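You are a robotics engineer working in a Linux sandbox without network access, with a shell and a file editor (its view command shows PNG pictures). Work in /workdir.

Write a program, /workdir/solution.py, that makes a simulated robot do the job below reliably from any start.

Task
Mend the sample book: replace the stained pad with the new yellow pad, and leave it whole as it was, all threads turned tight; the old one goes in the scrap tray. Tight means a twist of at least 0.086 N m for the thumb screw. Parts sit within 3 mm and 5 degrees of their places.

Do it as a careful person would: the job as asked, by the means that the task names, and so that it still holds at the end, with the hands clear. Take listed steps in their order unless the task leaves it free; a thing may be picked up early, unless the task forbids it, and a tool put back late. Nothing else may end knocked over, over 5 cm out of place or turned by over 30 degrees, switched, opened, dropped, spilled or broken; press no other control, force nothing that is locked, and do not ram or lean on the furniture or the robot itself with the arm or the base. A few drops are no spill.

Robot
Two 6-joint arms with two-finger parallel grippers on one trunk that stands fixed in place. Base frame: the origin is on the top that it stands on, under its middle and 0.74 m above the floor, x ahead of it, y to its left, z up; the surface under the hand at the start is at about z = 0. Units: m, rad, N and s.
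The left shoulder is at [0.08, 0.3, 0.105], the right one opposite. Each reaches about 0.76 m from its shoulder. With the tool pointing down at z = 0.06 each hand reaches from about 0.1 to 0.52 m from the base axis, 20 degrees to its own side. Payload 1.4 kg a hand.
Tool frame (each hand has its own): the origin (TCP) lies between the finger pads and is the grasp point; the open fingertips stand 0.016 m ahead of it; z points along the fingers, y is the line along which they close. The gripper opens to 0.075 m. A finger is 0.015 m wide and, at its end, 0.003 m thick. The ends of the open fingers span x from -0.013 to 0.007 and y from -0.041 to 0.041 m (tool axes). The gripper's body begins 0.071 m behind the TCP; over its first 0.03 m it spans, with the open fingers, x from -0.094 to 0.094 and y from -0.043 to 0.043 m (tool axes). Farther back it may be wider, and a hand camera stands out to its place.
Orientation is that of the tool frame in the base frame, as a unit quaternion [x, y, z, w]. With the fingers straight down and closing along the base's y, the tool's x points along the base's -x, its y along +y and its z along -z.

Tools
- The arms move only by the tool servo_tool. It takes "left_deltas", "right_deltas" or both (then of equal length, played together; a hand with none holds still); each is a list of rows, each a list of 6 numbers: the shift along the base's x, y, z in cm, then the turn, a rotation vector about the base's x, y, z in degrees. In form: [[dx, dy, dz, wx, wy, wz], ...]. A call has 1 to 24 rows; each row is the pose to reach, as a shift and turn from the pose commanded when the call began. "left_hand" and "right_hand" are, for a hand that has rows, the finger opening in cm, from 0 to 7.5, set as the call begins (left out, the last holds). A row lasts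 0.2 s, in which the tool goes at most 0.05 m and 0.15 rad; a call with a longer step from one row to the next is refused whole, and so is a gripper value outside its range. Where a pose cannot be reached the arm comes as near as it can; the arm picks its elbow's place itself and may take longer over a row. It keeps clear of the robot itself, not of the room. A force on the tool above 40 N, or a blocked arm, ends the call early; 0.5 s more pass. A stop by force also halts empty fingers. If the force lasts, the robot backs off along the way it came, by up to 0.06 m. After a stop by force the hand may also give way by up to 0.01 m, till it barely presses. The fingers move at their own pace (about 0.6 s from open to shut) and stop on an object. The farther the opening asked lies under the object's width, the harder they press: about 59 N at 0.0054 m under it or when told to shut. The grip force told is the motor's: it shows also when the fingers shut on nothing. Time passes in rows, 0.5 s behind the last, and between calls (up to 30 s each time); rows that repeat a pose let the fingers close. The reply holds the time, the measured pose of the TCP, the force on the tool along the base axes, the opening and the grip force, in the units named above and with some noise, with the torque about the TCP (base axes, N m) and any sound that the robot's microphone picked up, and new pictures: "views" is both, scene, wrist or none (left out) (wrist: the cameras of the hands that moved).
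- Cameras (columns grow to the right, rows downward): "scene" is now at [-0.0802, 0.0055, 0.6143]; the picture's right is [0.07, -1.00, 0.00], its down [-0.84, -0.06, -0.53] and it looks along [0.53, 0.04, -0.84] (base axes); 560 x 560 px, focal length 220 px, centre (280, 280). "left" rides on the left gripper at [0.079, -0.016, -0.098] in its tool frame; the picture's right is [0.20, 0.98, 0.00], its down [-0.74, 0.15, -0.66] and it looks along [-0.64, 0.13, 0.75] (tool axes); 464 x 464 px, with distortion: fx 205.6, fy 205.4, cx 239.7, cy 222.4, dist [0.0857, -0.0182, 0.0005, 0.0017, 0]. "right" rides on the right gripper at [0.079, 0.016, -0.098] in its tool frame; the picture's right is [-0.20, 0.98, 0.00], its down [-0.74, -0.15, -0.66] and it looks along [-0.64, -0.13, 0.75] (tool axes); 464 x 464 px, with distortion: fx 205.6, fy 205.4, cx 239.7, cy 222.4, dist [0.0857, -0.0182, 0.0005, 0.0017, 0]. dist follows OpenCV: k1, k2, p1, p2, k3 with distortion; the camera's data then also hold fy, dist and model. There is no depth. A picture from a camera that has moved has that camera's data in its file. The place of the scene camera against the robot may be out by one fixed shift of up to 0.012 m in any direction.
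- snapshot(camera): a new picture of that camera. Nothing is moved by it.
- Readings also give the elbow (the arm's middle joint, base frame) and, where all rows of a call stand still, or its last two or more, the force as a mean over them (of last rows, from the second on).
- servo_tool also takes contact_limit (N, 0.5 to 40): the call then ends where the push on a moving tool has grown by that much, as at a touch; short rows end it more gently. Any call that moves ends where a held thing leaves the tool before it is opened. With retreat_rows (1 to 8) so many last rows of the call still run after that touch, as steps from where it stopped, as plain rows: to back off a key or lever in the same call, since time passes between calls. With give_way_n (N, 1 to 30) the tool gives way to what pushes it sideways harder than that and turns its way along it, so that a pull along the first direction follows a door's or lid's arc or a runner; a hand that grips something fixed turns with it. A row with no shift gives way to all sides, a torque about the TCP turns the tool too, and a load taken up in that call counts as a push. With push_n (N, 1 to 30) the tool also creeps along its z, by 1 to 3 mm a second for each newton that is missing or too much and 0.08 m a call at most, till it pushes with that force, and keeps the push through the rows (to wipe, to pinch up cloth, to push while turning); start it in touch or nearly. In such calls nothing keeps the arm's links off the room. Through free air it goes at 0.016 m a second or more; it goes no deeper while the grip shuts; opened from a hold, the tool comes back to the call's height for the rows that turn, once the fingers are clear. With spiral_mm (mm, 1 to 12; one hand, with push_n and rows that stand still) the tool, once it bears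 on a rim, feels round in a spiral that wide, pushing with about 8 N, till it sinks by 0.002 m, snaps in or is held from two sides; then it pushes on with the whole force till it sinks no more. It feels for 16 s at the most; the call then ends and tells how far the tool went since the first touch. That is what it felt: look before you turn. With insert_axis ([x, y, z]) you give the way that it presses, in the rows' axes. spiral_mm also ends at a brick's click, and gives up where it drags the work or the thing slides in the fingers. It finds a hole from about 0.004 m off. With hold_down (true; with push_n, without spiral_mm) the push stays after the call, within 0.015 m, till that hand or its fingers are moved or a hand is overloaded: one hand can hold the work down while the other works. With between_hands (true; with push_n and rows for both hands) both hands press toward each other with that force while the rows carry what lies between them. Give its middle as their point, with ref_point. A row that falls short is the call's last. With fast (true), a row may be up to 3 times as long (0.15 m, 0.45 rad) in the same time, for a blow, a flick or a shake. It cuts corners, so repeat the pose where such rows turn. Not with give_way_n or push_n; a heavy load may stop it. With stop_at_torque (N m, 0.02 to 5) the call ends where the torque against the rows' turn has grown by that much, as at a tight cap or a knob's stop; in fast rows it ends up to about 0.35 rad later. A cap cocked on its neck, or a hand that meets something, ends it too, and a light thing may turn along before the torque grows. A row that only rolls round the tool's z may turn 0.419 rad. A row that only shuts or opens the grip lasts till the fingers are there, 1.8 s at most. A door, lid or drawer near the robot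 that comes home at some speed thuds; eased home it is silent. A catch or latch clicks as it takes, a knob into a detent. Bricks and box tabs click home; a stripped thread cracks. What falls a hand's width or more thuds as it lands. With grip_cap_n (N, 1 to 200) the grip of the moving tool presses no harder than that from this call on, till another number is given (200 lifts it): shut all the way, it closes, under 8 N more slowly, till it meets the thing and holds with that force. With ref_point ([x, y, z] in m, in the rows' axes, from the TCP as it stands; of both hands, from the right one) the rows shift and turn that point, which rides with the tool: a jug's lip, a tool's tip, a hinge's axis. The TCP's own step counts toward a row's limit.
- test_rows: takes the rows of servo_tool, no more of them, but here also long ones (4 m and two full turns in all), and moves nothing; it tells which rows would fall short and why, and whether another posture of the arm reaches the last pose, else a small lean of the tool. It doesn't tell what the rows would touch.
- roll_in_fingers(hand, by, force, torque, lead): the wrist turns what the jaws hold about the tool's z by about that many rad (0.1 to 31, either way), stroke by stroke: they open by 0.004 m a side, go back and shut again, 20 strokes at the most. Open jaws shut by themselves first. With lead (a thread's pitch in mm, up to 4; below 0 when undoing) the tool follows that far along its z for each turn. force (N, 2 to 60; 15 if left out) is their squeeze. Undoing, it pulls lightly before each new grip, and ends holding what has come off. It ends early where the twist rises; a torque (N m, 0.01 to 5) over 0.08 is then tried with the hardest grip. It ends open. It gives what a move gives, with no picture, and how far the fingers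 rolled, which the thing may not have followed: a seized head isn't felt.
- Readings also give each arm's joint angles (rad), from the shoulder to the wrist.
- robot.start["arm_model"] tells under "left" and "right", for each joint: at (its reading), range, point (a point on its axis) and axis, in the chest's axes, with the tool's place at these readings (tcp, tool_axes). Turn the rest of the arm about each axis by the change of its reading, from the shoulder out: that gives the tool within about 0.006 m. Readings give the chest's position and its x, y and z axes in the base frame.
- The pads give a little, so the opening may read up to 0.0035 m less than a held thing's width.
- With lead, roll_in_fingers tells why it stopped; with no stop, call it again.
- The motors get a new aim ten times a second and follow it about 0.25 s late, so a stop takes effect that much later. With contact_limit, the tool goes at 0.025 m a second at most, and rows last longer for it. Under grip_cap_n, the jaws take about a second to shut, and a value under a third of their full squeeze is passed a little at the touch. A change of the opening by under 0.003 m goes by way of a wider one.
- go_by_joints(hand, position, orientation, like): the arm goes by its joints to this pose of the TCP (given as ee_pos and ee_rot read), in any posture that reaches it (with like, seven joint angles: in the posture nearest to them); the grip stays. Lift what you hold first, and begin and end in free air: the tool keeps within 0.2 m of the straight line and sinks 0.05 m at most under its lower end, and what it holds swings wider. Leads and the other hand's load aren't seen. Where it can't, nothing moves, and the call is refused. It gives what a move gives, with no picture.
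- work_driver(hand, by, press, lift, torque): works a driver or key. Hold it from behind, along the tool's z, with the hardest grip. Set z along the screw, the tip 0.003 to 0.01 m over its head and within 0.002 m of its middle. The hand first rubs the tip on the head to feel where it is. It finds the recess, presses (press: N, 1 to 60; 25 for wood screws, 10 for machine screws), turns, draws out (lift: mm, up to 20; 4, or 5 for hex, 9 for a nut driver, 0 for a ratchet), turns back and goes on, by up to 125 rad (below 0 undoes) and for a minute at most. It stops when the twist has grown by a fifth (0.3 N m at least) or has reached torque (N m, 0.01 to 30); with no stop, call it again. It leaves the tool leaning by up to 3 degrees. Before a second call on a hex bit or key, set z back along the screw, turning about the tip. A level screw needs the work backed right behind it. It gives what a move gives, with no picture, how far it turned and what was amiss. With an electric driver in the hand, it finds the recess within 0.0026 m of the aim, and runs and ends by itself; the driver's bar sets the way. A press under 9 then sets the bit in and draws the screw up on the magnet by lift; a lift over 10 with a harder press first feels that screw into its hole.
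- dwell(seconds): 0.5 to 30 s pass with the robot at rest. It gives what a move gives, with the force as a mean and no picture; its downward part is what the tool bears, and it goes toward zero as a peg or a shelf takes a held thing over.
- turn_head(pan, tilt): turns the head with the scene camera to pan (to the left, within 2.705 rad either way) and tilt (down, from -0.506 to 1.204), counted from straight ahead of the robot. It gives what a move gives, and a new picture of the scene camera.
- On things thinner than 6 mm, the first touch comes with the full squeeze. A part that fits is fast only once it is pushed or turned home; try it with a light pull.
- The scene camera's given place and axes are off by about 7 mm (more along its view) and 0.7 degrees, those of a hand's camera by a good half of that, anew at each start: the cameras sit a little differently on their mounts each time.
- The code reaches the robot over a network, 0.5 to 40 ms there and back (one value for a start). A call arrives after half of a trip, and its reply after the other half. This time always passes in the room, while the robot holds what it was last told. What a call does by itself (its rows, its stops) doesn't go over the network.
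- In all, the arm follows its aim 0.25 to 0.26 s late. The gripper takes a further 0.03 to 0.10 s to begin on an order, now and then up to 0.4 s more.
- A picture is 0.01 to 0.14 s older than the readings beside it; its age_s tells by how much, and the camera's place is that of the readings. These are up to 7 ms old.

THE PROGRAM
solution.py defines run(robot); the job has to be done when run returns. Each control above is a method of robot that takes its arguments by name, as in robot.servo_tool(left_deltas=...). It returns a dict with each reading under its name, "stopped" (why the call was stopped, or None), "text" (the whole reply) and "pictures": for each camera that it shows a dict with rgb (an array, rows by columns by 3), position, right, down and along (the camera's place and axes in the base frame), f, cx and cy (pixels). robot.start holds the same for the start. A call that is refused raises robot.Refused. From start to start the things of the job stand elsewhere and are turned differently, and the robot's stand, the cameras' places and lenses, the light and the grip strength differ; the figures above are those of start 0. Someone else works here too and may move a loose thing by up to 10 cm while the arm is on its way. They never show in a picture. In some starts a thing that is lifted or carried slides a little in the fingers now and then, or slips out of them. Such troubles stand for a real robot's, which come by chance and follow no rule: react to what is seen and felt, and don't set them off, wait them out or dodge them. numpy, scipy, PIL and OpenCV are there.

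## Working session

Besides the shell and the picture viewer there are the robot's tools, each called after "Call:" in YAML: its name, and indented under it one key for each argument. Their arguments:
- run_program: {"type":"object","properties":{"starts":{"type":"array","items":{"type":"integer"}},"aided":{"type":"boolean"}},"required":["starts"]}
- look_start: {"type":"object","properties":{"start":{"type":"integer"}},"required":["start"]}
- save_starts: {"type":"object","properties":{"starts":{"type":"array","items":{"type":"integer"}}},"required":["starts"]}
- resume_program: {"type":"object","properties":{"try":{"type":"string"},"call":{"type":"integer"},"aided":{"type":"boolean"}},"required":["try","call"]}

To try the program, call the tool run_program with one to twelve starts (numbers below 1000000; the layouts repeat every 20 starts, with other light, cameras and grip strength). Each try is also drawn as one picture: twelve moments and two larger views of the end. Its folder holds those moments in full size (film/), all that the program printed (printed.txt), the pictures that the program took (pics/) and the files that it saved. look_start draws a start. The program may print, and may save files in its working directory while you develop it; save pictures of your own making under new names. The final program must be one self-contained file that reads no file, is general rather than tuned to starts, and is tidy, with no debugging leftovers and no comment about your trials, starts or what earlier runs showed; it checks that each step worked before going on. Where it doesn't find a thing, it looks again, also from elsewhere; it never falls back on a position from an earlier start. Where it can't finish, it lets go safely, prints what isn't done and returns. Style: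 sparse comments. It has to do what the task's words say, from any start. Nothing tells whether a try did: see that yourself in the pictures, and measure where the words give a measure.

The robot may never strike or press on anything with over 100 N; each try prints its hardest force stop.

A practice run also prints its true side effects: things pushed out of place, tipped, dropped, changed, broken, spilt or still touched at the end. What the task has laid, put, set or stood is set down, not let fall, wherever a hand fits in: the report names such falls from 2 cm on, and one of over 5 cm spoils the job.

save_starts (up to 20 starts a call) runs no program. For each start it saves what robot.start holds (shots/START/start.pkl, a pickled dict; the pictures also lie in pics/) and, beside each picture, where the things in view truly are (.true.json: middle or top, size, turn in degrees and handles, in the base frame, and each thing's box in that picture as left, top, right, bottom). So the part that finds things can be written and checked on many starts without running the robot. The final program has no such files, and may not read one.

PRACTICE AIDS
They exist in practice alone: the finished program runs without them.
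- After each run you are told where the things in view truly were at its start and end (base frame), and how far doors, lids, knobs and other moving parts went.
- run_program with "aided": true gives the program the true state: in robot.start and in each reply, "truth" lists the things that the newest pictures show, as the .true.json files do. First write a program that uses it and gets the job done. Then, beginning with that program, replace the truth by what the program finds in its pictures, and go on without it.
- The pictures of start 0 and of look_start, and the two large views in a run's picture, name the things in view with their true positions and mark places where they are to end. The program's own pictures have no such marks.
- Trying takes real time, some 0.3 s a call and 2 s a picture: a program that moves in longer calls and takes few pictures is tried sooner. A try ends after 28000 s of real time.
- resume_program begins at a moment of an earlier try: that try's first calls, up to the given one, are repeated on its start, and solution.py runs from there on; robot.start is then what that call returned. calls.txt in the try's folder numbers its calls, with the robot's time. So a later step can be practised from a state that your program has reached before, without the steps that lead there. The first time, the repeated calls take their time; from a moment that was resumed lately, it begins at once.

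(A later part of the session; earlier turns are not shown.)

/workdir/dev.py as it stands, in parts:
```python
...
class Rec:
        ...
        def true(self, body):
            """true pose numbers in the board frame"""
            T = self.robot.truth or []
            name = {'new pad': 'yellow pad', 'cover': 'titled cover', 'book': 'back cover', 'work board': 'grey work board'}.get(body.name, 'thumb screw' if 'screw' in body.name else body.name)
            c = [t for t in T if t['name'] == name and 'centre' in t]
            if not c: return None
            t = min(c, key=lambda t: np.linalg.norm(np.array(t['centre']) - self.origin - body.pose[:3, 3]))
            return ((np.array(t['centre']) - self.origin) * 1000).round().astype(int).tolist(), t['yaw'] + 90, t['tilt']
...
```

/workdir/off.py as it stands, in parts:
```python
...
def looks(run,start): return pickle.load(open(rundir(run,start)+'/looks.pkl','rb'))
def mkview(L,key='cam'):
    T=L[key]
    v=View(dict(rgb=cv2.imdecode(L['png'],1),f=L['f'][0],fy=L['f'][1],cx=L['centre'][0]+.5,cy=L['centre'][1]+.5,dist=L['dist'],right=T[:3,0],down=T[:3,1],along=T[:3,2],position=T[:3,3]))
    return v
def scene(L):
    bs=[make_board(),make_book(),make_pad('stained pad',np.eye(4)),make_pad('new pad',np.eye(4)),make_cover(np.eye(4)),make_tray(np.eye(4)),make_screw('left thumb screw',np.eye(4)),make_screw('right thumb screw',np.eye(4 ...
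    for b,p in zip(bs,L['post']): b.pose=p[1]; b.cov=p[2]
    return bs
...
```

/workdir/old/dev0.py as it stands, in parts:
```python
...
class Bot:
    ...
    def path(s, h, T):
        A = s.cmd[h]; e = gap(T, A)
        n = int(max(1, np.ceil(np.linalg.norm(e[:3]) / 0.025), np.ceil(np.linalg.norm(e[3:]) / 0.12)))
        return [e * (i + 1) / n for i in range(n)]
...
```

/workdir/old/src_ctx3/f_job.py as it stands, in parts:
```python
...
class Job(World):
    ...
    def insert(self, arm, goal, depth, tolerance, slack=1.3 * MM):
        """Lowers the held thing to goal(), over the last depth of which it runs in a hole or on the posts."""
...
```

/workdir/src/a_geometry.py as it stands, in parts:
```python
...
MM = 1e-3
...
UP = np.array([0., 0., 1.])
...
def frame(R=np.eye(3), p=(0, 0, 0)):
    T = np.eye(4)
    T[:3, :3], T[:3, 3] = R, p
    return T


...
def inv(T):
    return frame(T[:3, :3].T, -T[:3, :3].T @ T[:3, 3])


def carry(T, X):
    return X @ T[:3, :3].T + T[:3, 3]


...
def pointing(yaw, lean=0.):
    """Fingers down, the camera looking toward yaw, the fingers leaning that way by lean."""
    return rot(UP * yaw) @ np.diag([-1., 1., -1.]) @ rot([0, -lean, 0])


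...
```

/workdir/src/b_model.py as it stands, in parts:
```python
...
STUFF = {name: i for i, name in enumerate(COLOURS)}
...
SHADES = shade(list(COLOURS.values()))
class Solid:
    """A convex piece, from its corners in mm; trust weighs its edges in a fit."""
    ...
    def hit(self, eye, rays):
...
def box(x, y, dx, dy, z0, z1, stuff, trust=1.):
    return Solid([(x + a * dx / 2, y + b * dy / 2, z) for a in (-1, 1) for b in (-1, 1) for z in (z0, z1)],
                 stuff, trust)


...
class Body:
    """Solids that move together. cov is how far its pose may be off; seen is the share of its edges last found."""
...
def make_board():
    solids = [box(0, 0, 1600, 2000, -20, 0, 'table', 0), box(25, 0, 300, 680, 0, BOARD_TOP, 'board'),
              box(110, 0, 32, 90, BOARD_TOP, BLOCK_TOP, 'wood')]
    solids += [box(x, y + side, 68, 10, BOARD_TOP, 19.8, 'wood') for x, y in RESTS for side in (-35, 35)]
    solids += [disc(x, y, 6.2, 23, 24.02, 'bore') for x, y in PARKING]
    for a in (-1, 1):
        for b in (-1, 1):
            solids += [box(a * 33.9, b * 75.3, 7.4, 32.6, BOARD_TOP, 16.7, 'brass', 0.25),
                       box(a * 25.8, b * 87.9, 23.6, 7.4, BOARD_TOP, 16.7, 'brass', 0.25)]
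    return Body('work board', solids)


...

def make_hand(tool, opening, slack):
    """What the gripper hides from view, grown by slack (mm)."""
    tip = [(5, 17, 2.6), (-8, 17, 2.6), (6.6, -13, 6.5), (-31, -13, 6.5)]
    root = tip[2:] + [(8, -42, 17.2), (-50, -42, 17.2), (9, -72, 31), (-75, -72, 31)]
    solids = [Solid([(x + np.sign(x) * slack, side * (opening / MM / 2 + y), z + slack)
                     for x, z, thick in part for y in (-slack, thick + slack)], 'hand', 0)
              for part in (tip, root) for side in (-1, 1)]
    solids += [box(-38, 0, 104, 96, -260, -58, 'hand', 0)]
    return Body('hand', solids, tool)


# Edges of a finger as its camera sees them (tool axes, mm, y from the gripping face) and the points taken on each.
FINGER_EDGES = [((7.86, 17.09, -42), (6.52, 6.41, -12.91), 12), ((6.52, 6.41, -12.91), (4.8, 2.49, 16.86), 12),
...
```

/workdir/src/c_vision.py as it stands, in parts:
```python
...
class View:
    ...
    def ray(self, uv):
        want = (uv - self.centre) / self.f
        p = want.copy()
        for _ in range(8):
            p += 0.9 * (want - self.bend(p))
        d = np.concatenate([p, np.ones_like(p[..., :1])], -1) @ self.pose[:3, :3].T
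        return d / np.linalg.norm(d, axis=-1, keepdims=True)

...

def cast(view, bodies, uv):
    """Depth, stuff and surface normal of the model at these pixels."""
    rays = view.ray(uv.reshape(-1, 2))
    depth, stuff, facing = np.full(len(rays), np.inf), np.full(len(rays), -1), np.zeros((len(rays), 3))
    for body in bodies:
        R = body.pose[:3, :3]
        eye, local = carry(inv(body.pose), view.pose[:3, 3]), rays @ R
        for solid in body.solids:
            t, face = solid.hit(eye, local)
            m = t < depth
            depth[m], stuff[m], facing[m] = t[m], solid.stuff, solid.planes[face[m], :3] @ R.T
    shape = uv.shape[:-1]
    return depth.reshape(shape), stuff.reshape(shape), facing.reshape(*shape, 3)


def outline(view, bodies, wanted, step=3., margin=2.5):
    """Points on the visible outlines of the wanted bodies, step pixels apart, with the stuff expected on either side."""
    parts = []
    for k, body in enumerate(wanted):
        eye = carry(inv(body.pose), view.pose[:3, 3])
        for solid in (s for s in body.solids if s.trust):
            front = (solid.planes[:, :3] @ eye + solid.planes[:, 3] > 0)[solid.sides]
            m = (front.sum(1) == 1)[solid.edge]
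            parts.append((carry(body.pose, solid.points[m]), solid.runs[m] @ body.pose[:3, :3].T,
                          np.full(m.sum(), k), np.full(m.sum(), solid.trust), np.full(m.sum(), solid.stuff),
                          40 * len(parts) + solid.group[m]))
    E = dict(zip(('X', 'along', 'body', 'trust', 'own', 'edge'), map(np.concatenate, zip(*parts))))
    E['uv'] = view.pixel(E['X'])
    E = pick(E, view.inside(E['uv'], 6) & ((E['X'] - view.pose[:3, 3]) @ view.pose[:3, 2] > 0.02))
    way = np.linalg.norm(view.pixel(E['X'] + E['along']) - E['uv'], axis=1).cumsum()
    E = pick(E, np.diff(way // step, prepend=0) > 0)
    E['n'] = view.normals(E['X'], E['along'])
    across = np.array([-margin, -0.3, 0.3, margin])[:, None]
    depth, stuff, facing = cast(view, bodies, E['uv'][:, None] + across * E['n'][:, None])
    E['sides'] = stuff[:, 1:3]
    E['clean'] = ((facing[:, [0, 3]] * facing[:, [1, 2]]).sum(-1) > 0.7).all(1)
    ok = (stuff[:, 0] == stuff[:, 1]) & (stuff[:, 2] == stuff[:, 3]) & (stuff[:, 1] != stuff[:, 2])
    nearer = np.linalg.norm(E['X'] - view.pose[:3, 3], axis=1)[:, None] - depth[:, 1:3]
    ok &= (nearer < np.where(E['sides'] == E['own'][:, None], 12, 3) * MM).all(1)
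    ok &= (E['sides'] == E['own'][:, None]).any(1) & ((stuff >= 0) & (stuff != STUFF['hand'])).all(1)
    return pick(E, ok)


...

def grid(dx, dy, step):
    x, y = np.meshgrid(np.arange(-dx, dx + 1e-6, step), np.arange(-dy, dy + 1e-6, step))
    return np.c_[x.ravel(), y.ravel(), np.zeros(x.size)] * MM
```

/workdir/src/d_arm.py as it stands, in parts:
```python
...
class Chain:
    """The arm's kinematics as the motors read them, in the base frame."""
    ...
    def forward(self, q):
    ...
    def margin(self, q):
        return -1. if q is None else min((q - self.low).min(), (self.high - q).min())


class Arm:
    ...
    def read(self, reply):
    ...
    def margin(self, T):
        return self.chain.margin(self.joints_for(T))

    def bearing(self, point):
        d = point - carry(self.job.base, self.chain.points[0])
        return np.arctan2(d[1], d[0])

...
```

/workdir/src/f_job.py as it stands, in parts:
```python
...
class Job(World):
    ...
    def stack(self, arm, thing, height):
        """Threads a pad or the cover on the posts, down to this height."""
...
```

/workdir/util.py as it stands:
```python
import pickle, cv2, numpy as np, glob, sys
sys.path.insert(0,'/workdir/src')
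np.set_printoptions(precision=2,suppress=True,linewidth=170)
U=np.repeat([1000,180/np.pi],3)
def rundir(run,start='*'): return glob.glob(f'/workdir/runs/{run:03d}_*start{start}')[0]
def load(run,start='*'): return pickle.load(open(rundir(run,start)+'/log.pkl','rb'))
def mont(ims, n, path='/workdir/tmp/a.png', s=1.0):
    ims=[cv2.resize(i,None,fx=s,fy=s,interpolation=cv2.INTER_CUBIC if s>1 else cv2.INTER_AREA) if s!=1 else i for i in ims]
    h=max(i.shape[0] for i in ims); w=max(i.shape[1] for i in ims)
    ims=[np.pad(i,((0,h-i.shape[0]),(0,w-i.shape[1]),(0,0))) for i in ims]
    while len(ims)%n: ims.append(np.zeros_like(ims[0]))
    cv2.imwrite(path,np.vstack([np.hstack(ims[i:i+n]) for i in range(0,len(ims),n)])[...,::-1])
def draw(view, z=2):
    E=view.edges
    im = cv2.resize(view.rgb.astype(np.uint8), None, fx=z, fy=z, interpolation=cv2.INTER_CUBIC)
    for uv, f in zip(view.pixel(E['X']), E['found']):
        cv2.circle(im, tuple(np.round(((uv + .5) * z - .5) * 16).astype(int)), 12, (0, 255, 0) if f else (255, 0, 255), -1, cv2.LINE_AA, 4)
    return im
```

```bash
cd /workdir && ls -la runs/0{17,21}_*/looks.pkl; ls shots | head -30 | tr '\n' ' '; python - <<'EOF'
import sys; sys.path.insert(0,'/workdir')
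from off import *
for run,st in ((21,5),(21,9),(21,15),(17,0),(17,11)):
    log=load(run,st); n,name,kw,r=log[-1]
    h='left' if 'left_deltas' in kw else 'right'
    print(run,st,n,name,r['time_s'],r['stopped'],r[h+'_gripper_width'],r[h+'_gripper_force'],r[h+'_ee_pos'],[l for l in r['text'].split('\n') if 'sound' in l or 'heard' in l])
    print('   ',[(t['name'],np.round(t['centre'],3).tolist(),t['tilt']) for t in (r.get('truth') or []) if 'centre' in t and t['name'] in('thumb screw','yellow pad')])
s=pickle.load(open(rundir(21,5)+'/start.pkl','rb'))
c=Chain(s,'left'); print(c.low,c.high); T,J=c.forward(c.rest); print(T[:3,:3].T@J[3:,5],T[:3,:3].T@J[:3,5]*1000)
EOF
```

```text
-rw-r--r-- 1 agent agent 20432231 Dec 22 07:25 runs/017_start0/looks.pkl
-rw-r--r-- 1 agent agent 36406601 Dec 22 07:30 runs/017_start1/looks.pkl
-rw-r--r-- 1 agent agent 30259097 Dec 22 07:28 runs/017_start10/looks.pkl
-rw-r--r-- 1 agent agent 23513944 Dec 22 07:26 runs/017_start11/looks.pkl
-rw-r--r-- 1 agent agent 27176786 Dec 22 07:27 runs/017_start15/looks.pkl
-rw-r--r-- 1 agent agent 36429592 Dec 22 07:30 runs/017_start2/looks.pkl
-rw-r--r-- 1 agent agent 28941851 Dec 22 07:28 runs/017_start3/looks.pkl
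-rw-r--r-- 1 agent agent 28112998 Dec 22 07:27 runs/017_start4/looks.pkl
-rw-r--r-- 1 agent agent 28057126 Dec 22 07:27 runs/017_start5/looks.pkl
-rw-r--r-- 1 agent agent 39055356 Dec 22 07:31 runs/017_start6/looks.pkl
-rw-r--r-- 1 agent agent 32622008 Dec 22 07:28 runs/017_start7/looks.pkl
-rw-r--r-- 1 agent agent 22377666 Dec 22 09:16 runs/021_start15/looks.pkl
-rw-r--r-- 1 agent agent  6693201 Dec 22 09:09 runs/021_start5/looks.pkl
-rw-r--r-- 1 agent agent 22461922 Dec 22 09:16 runs/021_start9/looks.pkl
0 1 10 11 12 13 14 15 16 17 18 19 2 3 4 5 6 7 8 9 21 5 89 servo_tool 181.4 stopped in row 9 (left hand): the held thing left the tool; the commanded pose is now the measured one 0.0002 44.2 [0.3457, 0.1632, 0.0844] []
    [('yellow pad', [0.222, 0.348, 0.025], 0), ('thumb screw', [0.349, 0.16, 0.023], 90), ('thumb screw', [0.297, 0.067, 0.049], 0)]
21 9 318 servo_tool 554.2 stopped in row 9 (left hand): the held thing left the tool; the commanded pose is now the measured one 0.0318 0.0 [0.29, 0.2422, 0.074] []
    [('yellow pad', [0.278, 0.253, 0.024], 5), ('thumb screw', [0.441, 0.097, 0.027], 0), ('thumb screw', [0.441, 0.048, 0.027], 0)]
21 15 358 servo_tool 593.8 stopped in row 17 (left hand): the held thing left the tool; the commanded pose is now the measured one 0.0318 0.1 [0.2757, 0.0549, 0.0706] []
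    [('yellow pad', [0.264, 0.058, 0.038], 0), ('thumb screw', [0.391, 0.047, 0.027], 0), ('thumb screw', [0.391, -0.002, 0.027], 0)]
17 0 298 servo_tool 496.5 stopped in row 14 (right hand): the held thing left the tool; the commanded pose is now the measured one 0.0404 0.1 [0.2953, -0.1363, 0.0726] []
    [('yellow pad', [0.272, 0.248, 0.025], 0), ('thumb screw', [0.441, 0.047, 0.027], 0), ('thumb screw', [0.441, -0.001, 0.027], 0)]
17 11 333 servo_tool 581.5 stopped in row 11 (left hand): the held thing left the tool; the commanded pose is now the measured one 0.0335 0.0 [0.3056, 0.2538, 0.0696] []
    [('yellow pad', [0.281, 0.122, 0.039], 0), ('thumb screw', [0.391, 0.147, 0.027], 0), ('thumb screw', [0.392, 0.099, 0.027], 0)]
[-2.58 -1.54  0.03 -1.54  0.03 -2.06] [3.02 2.06 3.05 1.54 3.11 2.06]
[-0. -0. -1.] [  0.01 -43.92   0.  ]
```

View /workdir/runs/021_start5/film.png

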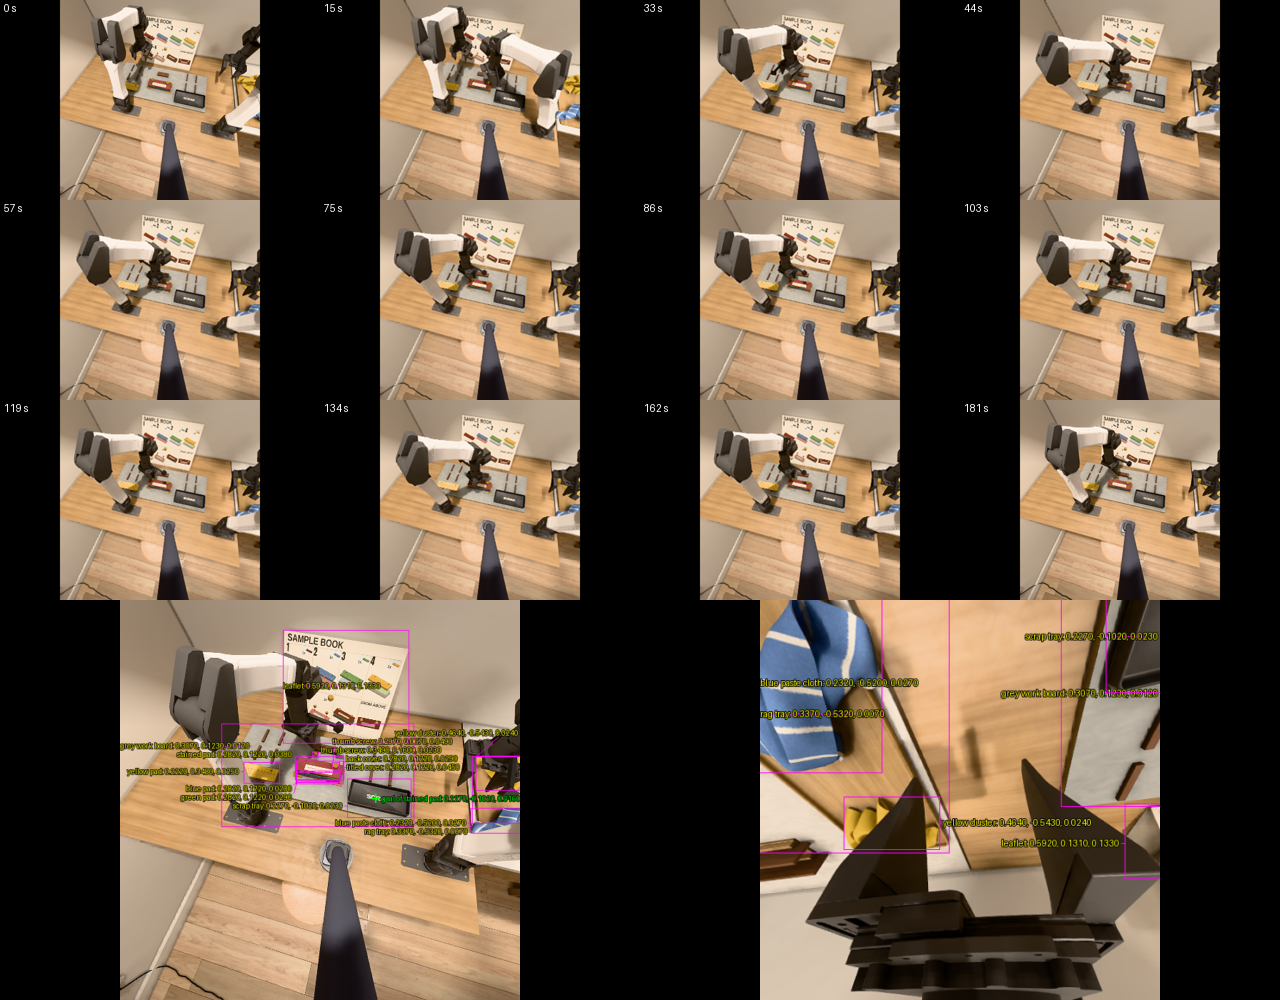

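```bash
cd /workdir && python - <<'EOF'
import json,glob
for s in (0,1,5,9):
    for t in (lambda d: d if isinstance(d,list) else d.get('things',d))(json.load(open(glob.glob(f'shots/{s}/pics/*scene.true.json')[0]))):
        if t['name'] in('leaflet','back cover'): print(s,{k:v for k,v in t.items() if k!='box'})
import sys; sys.path.insert(0,'/workdir')
from off import *
for st in (1,5):
    w=pickle.load(open(rundir(21,st)+'/state_begun.pkl','rb'))
    for spot in ((110,24),(70,130),(-80,60)):
      for arm in w.arms:
        print(st,spot,arm.name,'bearing %.0f'%(arm.bearing(at(*spot,0)[:3,3])/DEG))
        for lean in (-35,-25,0,25,35):
            print('  %4d'%lean,' '.join('%4.0f'%(max(arm.margin(frame(pointing(arm.bearing(at(*spot,0)[:3,3])+y*DEG,lean*DEG),at(*spot,50)[:3,3])),-.09)*100) for y in range(-180,180,20)))
EOF
```

```text
0 {'name': 'leaflet', 'centre': [0.635, 0.119, 0.133], 'size': [0.42, 0.193, 0.265], 'yaw': -92.0, 'tilt': 0, 'foot_top_z': [0.0, 0.265]}
0 {'name': 'back cover', 'centre': [0.332, 0.023, 0.029], 'size': [0.166, 0.058, 0.034], 'yaw': -90.0, 'tilt': 0, 'foot_top_z': [0.012, 0.046]}
1 {'name': 'back cover', 'centre': [0.332, 0.023, 0.029], 'size': [0.166, 0.058, 0.034], 'yaw': -90.0, 'tilt': 0, 'foot_top_z': [0.012, 0.046]}
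1 {'name': 'leaflet', 'centre': [0.634, 0.02, 0.133], 'size': [0.42, 0.193, 0.265], 'yaw': -87.0, 'tilt': 0, 'foot_top_z': [0.0, 0.265]}
5 {'name': 'back cover', 'centre': [0.282, 0.123, 0.029], 'size': [0.166, 0.058, 0.034], 'yaw': -90.0, 'tilt': 0, 'foot_top_z': [0.012, 0.046]}
5 {'name': 'leaflet', 'centre': [0.592, 0.131, 0.133], 'size': [0.42, 0.193, 0.265], 'yaw': -92.0, 'tilt': 0, 'foot_top_z': [0.0, 0.265]}
9 {'name': 'back cover', 'centre': [0.332, 0.073, 0.029], 'size': [0.166, 0.058, 0.034], 'yaw': -90.0, 'tilt': 0, 'foot_top_z': [0.012, 0.046]}
9 {'name': 'leaflet', 'centre': [0.635, 0.018, 0.133], 'size': [0.42, 0.193, 0.265], 'yaw': -93.0, 'tilt': 0, 'foot_top_z': [0.0, 0.265]}
1 (110, 24) left bearing -34
   -35   -9   -9   -9   20   36   -9   -9   -9   -9   -9   -9   -9   -9   -9   38   21   -9   -9
   -25   -9   -9   -9   17   36   -0   -9   -9   -9   -9   -9   -9   -9    2   37   18   -9   -9
     0   -9   -9   -9    4   28   23   16   10    4    2    4   10   17   23   28    6   -9   -9
    25   -9   -9   -9   -9    9   34   56   73   84   87   83   72   55   32    8   -9   -9   -9
    35   -9   -9   -9   -9   -3   35   69   96  112  116  111   94   68   33   -5   -9   -9   -9
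1 (110, 24) right bearing 42
   -35   -9   -9   -9   16    3   -9   -9   -9   -9   -9   -9   -9   -9   -9    4   15   -9   -9
   -25   -9   -9   -9   15   -1   -9   -9   -9   -9   -9   -9   -9   -9   -9    0   13   -9   -9
     0   -9   -9   -9   -2   -9   -9   -9   -9   -9   -9   -9   -9   -9   -9   -9   -2   -9   -9
    25   -9   -9   -9   -9   -9   -9   27   50   63   68   63   50   27   -9   -9   -9   -9   -9
    35   -9   -9   -9   -9   -9   -9   47   78   96  102   96   79   47   -9   -9   -9   -9   -9
1 (70, 130) left bearing -23
   -35   -9   -9   -9   29   51   20   -7   -9   -9   -9   -9   -9   -7   21   53   31   -9   -9
   -25   -9   -9   -9   23   52   30    9   -9   -9   -9   -9   -9    9   30   53   25   -9   -9
     0   -9   -9   -9    6   42   45   43   40   39   38   39   40   43   45   45    9   -9   -9
    25   -9   -9   -9   -9   19   51   70   85   95   98   95   85   69   50   22   -9   -9   -9
    35   -9   -9   -9   -9    8   49   80  102   93   90   93  103   79   50   11   -9   -9   -9
1 (70, 130) right bearing 53
   -35   -9   -9   -9   14   -9   -9   -9   -9   -9   -9   -9   -9   -9   -9   -9   12   -9   -9
   -25   -9   -9   -9   13   -9   -9   -9   -9   -9   -9   -9   -9   -9   -9   -9   11   -9   -9
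     0   -9   -9   -9   -9   -9   -9   -9   -9   -9   -9   -9   -9   -9   -9   -9   -9   -9   -9
    25   -9   -9   -9   -9   -9   -9   -9   -9   -9   -9   -9   -9   -9   -9   -9   -9   -9   -9
    35   -9   -9   -9   -9   -9   -9   -9   56   79   86   79   56   -9   -9   -9   -9   -9   -9
1 (-80, 60) left bearing -48
   -35   -9   -9   -9   45   54   32   13   -1   -9   -9   -9    0   15   34   58   43   -5   -9
   -25   -9   -9   -9   35   57   40   26   14    7    5    8   16   27   42   59   34   -9   -9
     0   -9   -9   -9   11   47   53   53   52   51   51   51   52   53   54   47   10   -9   -9
    25   -9   -9   -9   -9   19   57   74   86   81   80   82   86   72   55   18   -9   -9   -9
    35   -9   -9   -9   -9    5   45   81   73   65   62   66   74   77   44    4   -9   -9   -9
1 (-80, 60) right bearing 64
   -35   -9   -9   -9   24   39   -3   -9   -9   -9   -9   -9   -9   -9   -1   40   -9   -9   -9
   -25   -9   -9   -9   20   39    8   -9   -9   -9   -9   -9   -9   -9   10   40   -9   -9   -9
     0   -9   -9   -9    8   32   28   23   19   16   14   16   19   23   28   32   -9   -9   -9
    25   -9   -9   -9   -9   15   37   58   75   85   89   85   74   57   36   13   -9   -9   -9
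    35   -9   -9   -9   -9    4   38   70   96  112  117  111   95   69   36    2   -9   -9   -9
5 (110, 24) left bearing -26
   -35   -9   -9   -9   29   54   22   -6   -9   -9   -9   -9   -9   -9   15   46   30   -9   -9
   -25   -9   -9   -9   24   53   30    9   -9   -9   -9   -9   -9    4   25   48   24   -9   -9
     0   -9   -9   -9    8   44   43   40   38   37   36   36   38   40   42   43    7   -9   -9
    25   -9   -9   -9   -9   21   46   65   81   91   96   93   84   69   51   21   -9   -9   -9
    35   -9   -9   -9   -9   10   44   74   98   93   89   91  100   80   51    9   -9   -9   -9
5 (110, 24) right bearing 53
   -35   -9   -9   -9   24   -9   -9   -9   -9   -9   -9   -9   -9   -9   -9   -9    1   -9   -9
   -25   -9   -9   -9   -9   -9   -9   -9   -9   -9   -9   -9   -9   -9   -9   -9   -9   -9   -9
     0   -9   -9   -9   -9   -9   -9   -9   -9   -9   -9   -9   -9   -9   -9   -9   -9   -9   -9
    25   -9   -9   -9   -9   -9   -9   -9   -9   -9   -9   -9   -9   -9   -9   -9   -9   -9   -9
    35   -9   -9   -9   -9   -9   -9   -9   47   71   78   71   47   -9   -9   -9   -9   -9   -9
5 (70, 130) left bearing -11
   -35   -9   -9   -9   39   58   33   13   -4   -9   -9   -9   -8    7   26   50   43   -3   -9
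   -25   -9   -9   -9   31   58   40   24   12    3   -0    2    9   20   35   52   34   -9   -9
     0   -9   -9   -9    9   46   51   50   49   48   47   48   48   49   50   47   11   -9   -9
    25   -9   -9   -9   -9   18   51   68   83   84   82   83   86   73   56   20   -9   -9   -9
    35   -9   -9   -9   -9    5   44   73   78   68   65   67   74   81   47    6   -9   -9   -9
5 (70, 130) right bearing 62
   -35   -9   -9   -9   -9   -9   -9   -9   -9   -9   -9   -9   -9   -9   -9   -9   -9   -9   -9
   -25   -9   -9   -9   -9   -9   -9   -9   -9   -9   -9   -9   -9   -9   -9   -9   -9   -9   -9
     0   -9   -9   -9   -9   -9   -9   -9   -9   -9   -9   -9   -9   -9   -9   -9   -9   -9   -9
    25   -9   -9   -9   -9   -9   -9   -9   -9   -9   -9   -9   -9   -9   -9   -9   -9   -9   -9
    35   -9   -9   -9   -9   -9   -9   -9   -9   -9   -9   -9   -9   -9   -9   -9   -9   -9   -9
5 (-80, 60) left bearing -42
   -35   -9   -9   27   44   48   37   27   18   13   10   11   15   22   32   43   51   34   -7
   -25   -9   -9   16   47   49   42   34   28   24   22   23   26   31   38   46   53   27   -9
     0   -9   -9   -9   16   46   48   49   50   51   51   51   51   50   49   47   23   -9   -9
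    25   -9   -9   -9   -9    9   42   55   56   52   50   51   54   59   48   16   -9   -9   -9
    35   -9   -9   -9   -9   -9   26   53   48   41   38   39   45   54   35   -3   -9   -9   -9
5 (-80, 60) right bearing 74
   -35   -9   -9   -9   29   -8   -9   -9   -9   -9   -9   -9   -9   -9   -9    2   -9   -9   -9
   -25   -9   -9   -9   27   -9   -9   -9   -9   -9   -9   -9   -9   -9   -9   -2   -9   -9   -9
     0   -9   -9   -9   -9   -9   -9   -9   -9   -9   -9   -9   -9   -9   -9   -9   -9   -9   -9
    25   -9   -9   -9   -9   -9   -9   22   45   58   62   57   43   19   -9   -9   -9   -9   -9
    35   -9   -9   -9   -9   -9   -9   43   73   91   96   90   71   40   -9   -9   -9   -9   -9
```

```bash
cd /workdir && python - <<'EOF'
p='src/b_model.py'; s=open(p).read()
s=s.replace('''    for a in (-1, 1):
        for b in (-1, 1):
            solids += [box(a * 33.9''','''    leaflet = [(x, y, z) for x, z in ((198, 0), (265, 270), (400, 270), (400, 0)) for y in (-330, 330)]
    solids += [Solid(leaflet, 'hand', 0)]
    for a in (-1, 1):
        for b in (-1, 1):
            solids += [box(a * 33.9''')
a=s.index("def make_hand("); b=s.index("# Edges of a finger")
s=s[:a]+'''# Sections through a finger (tool axes, mm): z, front x, back x, thickness.
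FINGER = np.array([(-72, 9, -75, 31), (-42, 8, -50, 17.2), (-13, 6.6, -31, 6.5), (17, 5, -8, 2.6)])


def make_hand(tool, opening, slack):
    """What the gripper hides from view, grown by slack (mm)."""
    solids = [Solid([(x + np.sign(x) * slack, side * (opening / MM / 2 + y), z + slack)
                     for z, *xs, thick in part for x in xs for y in (-slack, thick + slack)], 'hand', 0)
              for part in (FINGER[2:], FINGER[:3]) for side in (-1, 1)]
    solids += [box(-38, 0, 104, 96, -260, -58, 'hand', 0)]
    return Body('hand', solids, tool)


def hand_points(width, opening):
    """Points that fill the room which the gripper needs to close from this opening on this width."""
    z = np.arange(17., -72, -3)
    front, back, thick = (np.interp(z, FINGER[:, 0], column) for column in FINGER.T[1:])
    way = (opening - width) / MM / 2 + thick + 2
    fingers = [np.c_[back + a * (front - back), side * (width / MM / 2 + b * way), z] * MM
               for a in np.linspace(0, 1, 7) for b in np.linspace(0, 1, 5) for side in (-1, 1)]
    return np.vstack([*fingers, grid(94, 43, 8) - UP * 71 * MM])


'''+s[b:]
open(p,'w').write(s)

p='src/c_vision.py'; s=open(p).read()
a=s.index("def grid("); g=s[a:]; s=s[:a].rstrip()+'\n'
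a=s.index("def cast("); b=s.index("def outline(")
s=s[:a]+'''def cast(eye, rays, bodies):
    """Depth, stuff and surface normal of the model along these rays."""
    shape, rays = rays.shape[:-1], rays.reshape(-1, 3)
    depth, stuff, facing = np.full(len(rays), np.inf), np.full(len(rays), -1), np.zeros((len(rays), 3))
    for body in bodies:
        R = body.pose[:3, :3]
        origin, local = carry(inv(body.pose), eye), rays @ R
        for solid in body.solids:
            t, face = solid.hit(origin, local)
            m = t < depth
            depth[m], stuff[m], facing[m] = t[m], solid.stuff, solid.planes[face[m], :3] @ R.T
    return depth.reshape(shape), stuff.reshape(shape), facing.reshape(*shape, 3)


def relief(bodies):
    """Gives a function that tells by how much the lowest of some points clears the tops of the bodies."""
    rays = grid(400, 500, 2) - 50 * UP
    rays /= np.linalg.norm(rays, axis=1)[:, None]
    top = (50 + cast(50 * UP, rays, bodies)[0] * rays[:, 2]).reshape(501, 401)

    def clearance(X):
        column, row = (X[:, :2] / MM / 2 + [200.5, 250.5]).astype(int).clip(0, [400, 500]).T
        return (X[:, 2] - top[row, column]).min()
    return clearance


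'''+s[b:]
s=s.replace("cast(view, bodies, E['uv'][:, None] + across * E['n'][:, None])","cast(view.pose[:3, 3], view.ray(E['uv'][:, None] + across * E['n'][:, None]), bodies)")
s+='''

class Clue:
    """What a picture shows of a thing's colour where the other bodies have none, pixel by pixel from -1 to 1."""

    def __init__(self, view, others, thing):
        self.view, self.thing = view, thing
        self.rays = view.ray(np.mgrid[:view.size[1], :view.size[0]].transpose(1, 2, 0)[..., ::-1].astype(float))
        depth, behind, _ = cast(view.pose[:3, 3], self.rays, others)
        self.spots = view.pose[:3, 3] + self.rays * np.minimum(depth, 9)[..., None]
        got, own, board = view.shade, thing.solids[0].stuff, STUFF['board']
        if (behind == board).sum() > 3000:
            got = got - np.median(got[behind == board], 0) + SHADES[board]
        off = ((got[:, :, None] - SHADES[:STUFF['bore']]) ** 2).sum(-1)
        apart = ((SHADES[behind] - SHADES[own]) ** 2).sum(-1)
        self.counts = (apart > 0.04) & (behind != STUFF['hand']) & (behind >= 0)
        rivals = ((SHADES[:STUFF['bore']] - SHADES[own]) ** 2).sum(-1) > 0.1
        rival = np.minimum(off[..., rivals].min(-1), ((got - SHADES[behind]) ** 2).sum(-1))
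        self.proof = ((rival - off[..., own]) / (rival + off[..., own] + 0.01) * 2).clip(-1, 1) * self.counts
'''
open(p,'w').write(s)
p='src/a_geometry.py'; s=open(p).read()
s+='\n\n'+g
open(p,'w').write(s)
EOF
cat > tmp/ev.py <<'EOF'
import sys; sys.path.insert(0,'/workdir')
from off import *
import time
ims=[]
for a in sys.argv[1:]:
    run,start,tag,i=a.split(':'); run,start,i=int(run),int(start),int(i)
    LK=looks(run,start)
    ns=[int(l.split()[0]) for l in open(rundir(run,start)+'/notes.txt') if f' {tag.rstrip("0123456789")} ' in l]
    n=ns[int(tag[-1])]; L=[L for L in LK if L['n']<=n][-1]; v=mkview(L); bs=scene(L)
    hand=make_hand(v.pose@inv(L['mount']),L['opening'],1.2); t=time.time()
    c=Clue(v,[b for b in bs if b is not bs[i]]+[hand],bs[i]); print(time.time()-t)
    p=c.proof; im=np.stack([(-p).clip(0,1)*120,p.clip(0,1)*255,~c.counts*90],-1).astype(np.uint8)
    ims+=[v.rgb.astype(np.uint8),im]
mont(ims,6,s=0.65)
EOF
python tmp/ev.py 17:1:found2:3 17:4:found2:3 17:7:found3:4 17:5:found3:4 17:1:set1:5 17:6:set1:5 17:2:parked0:6 17:3:parked1:7 17:15:stacked0:3
```

```text
0.40069127082824707
0.33652639389038086
0.33429908752441406
0.30757665634155273
0.2814323902130127
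0.311708927154541
0.3294532299041748
0.3251371383666992
0.35741567611694336
```

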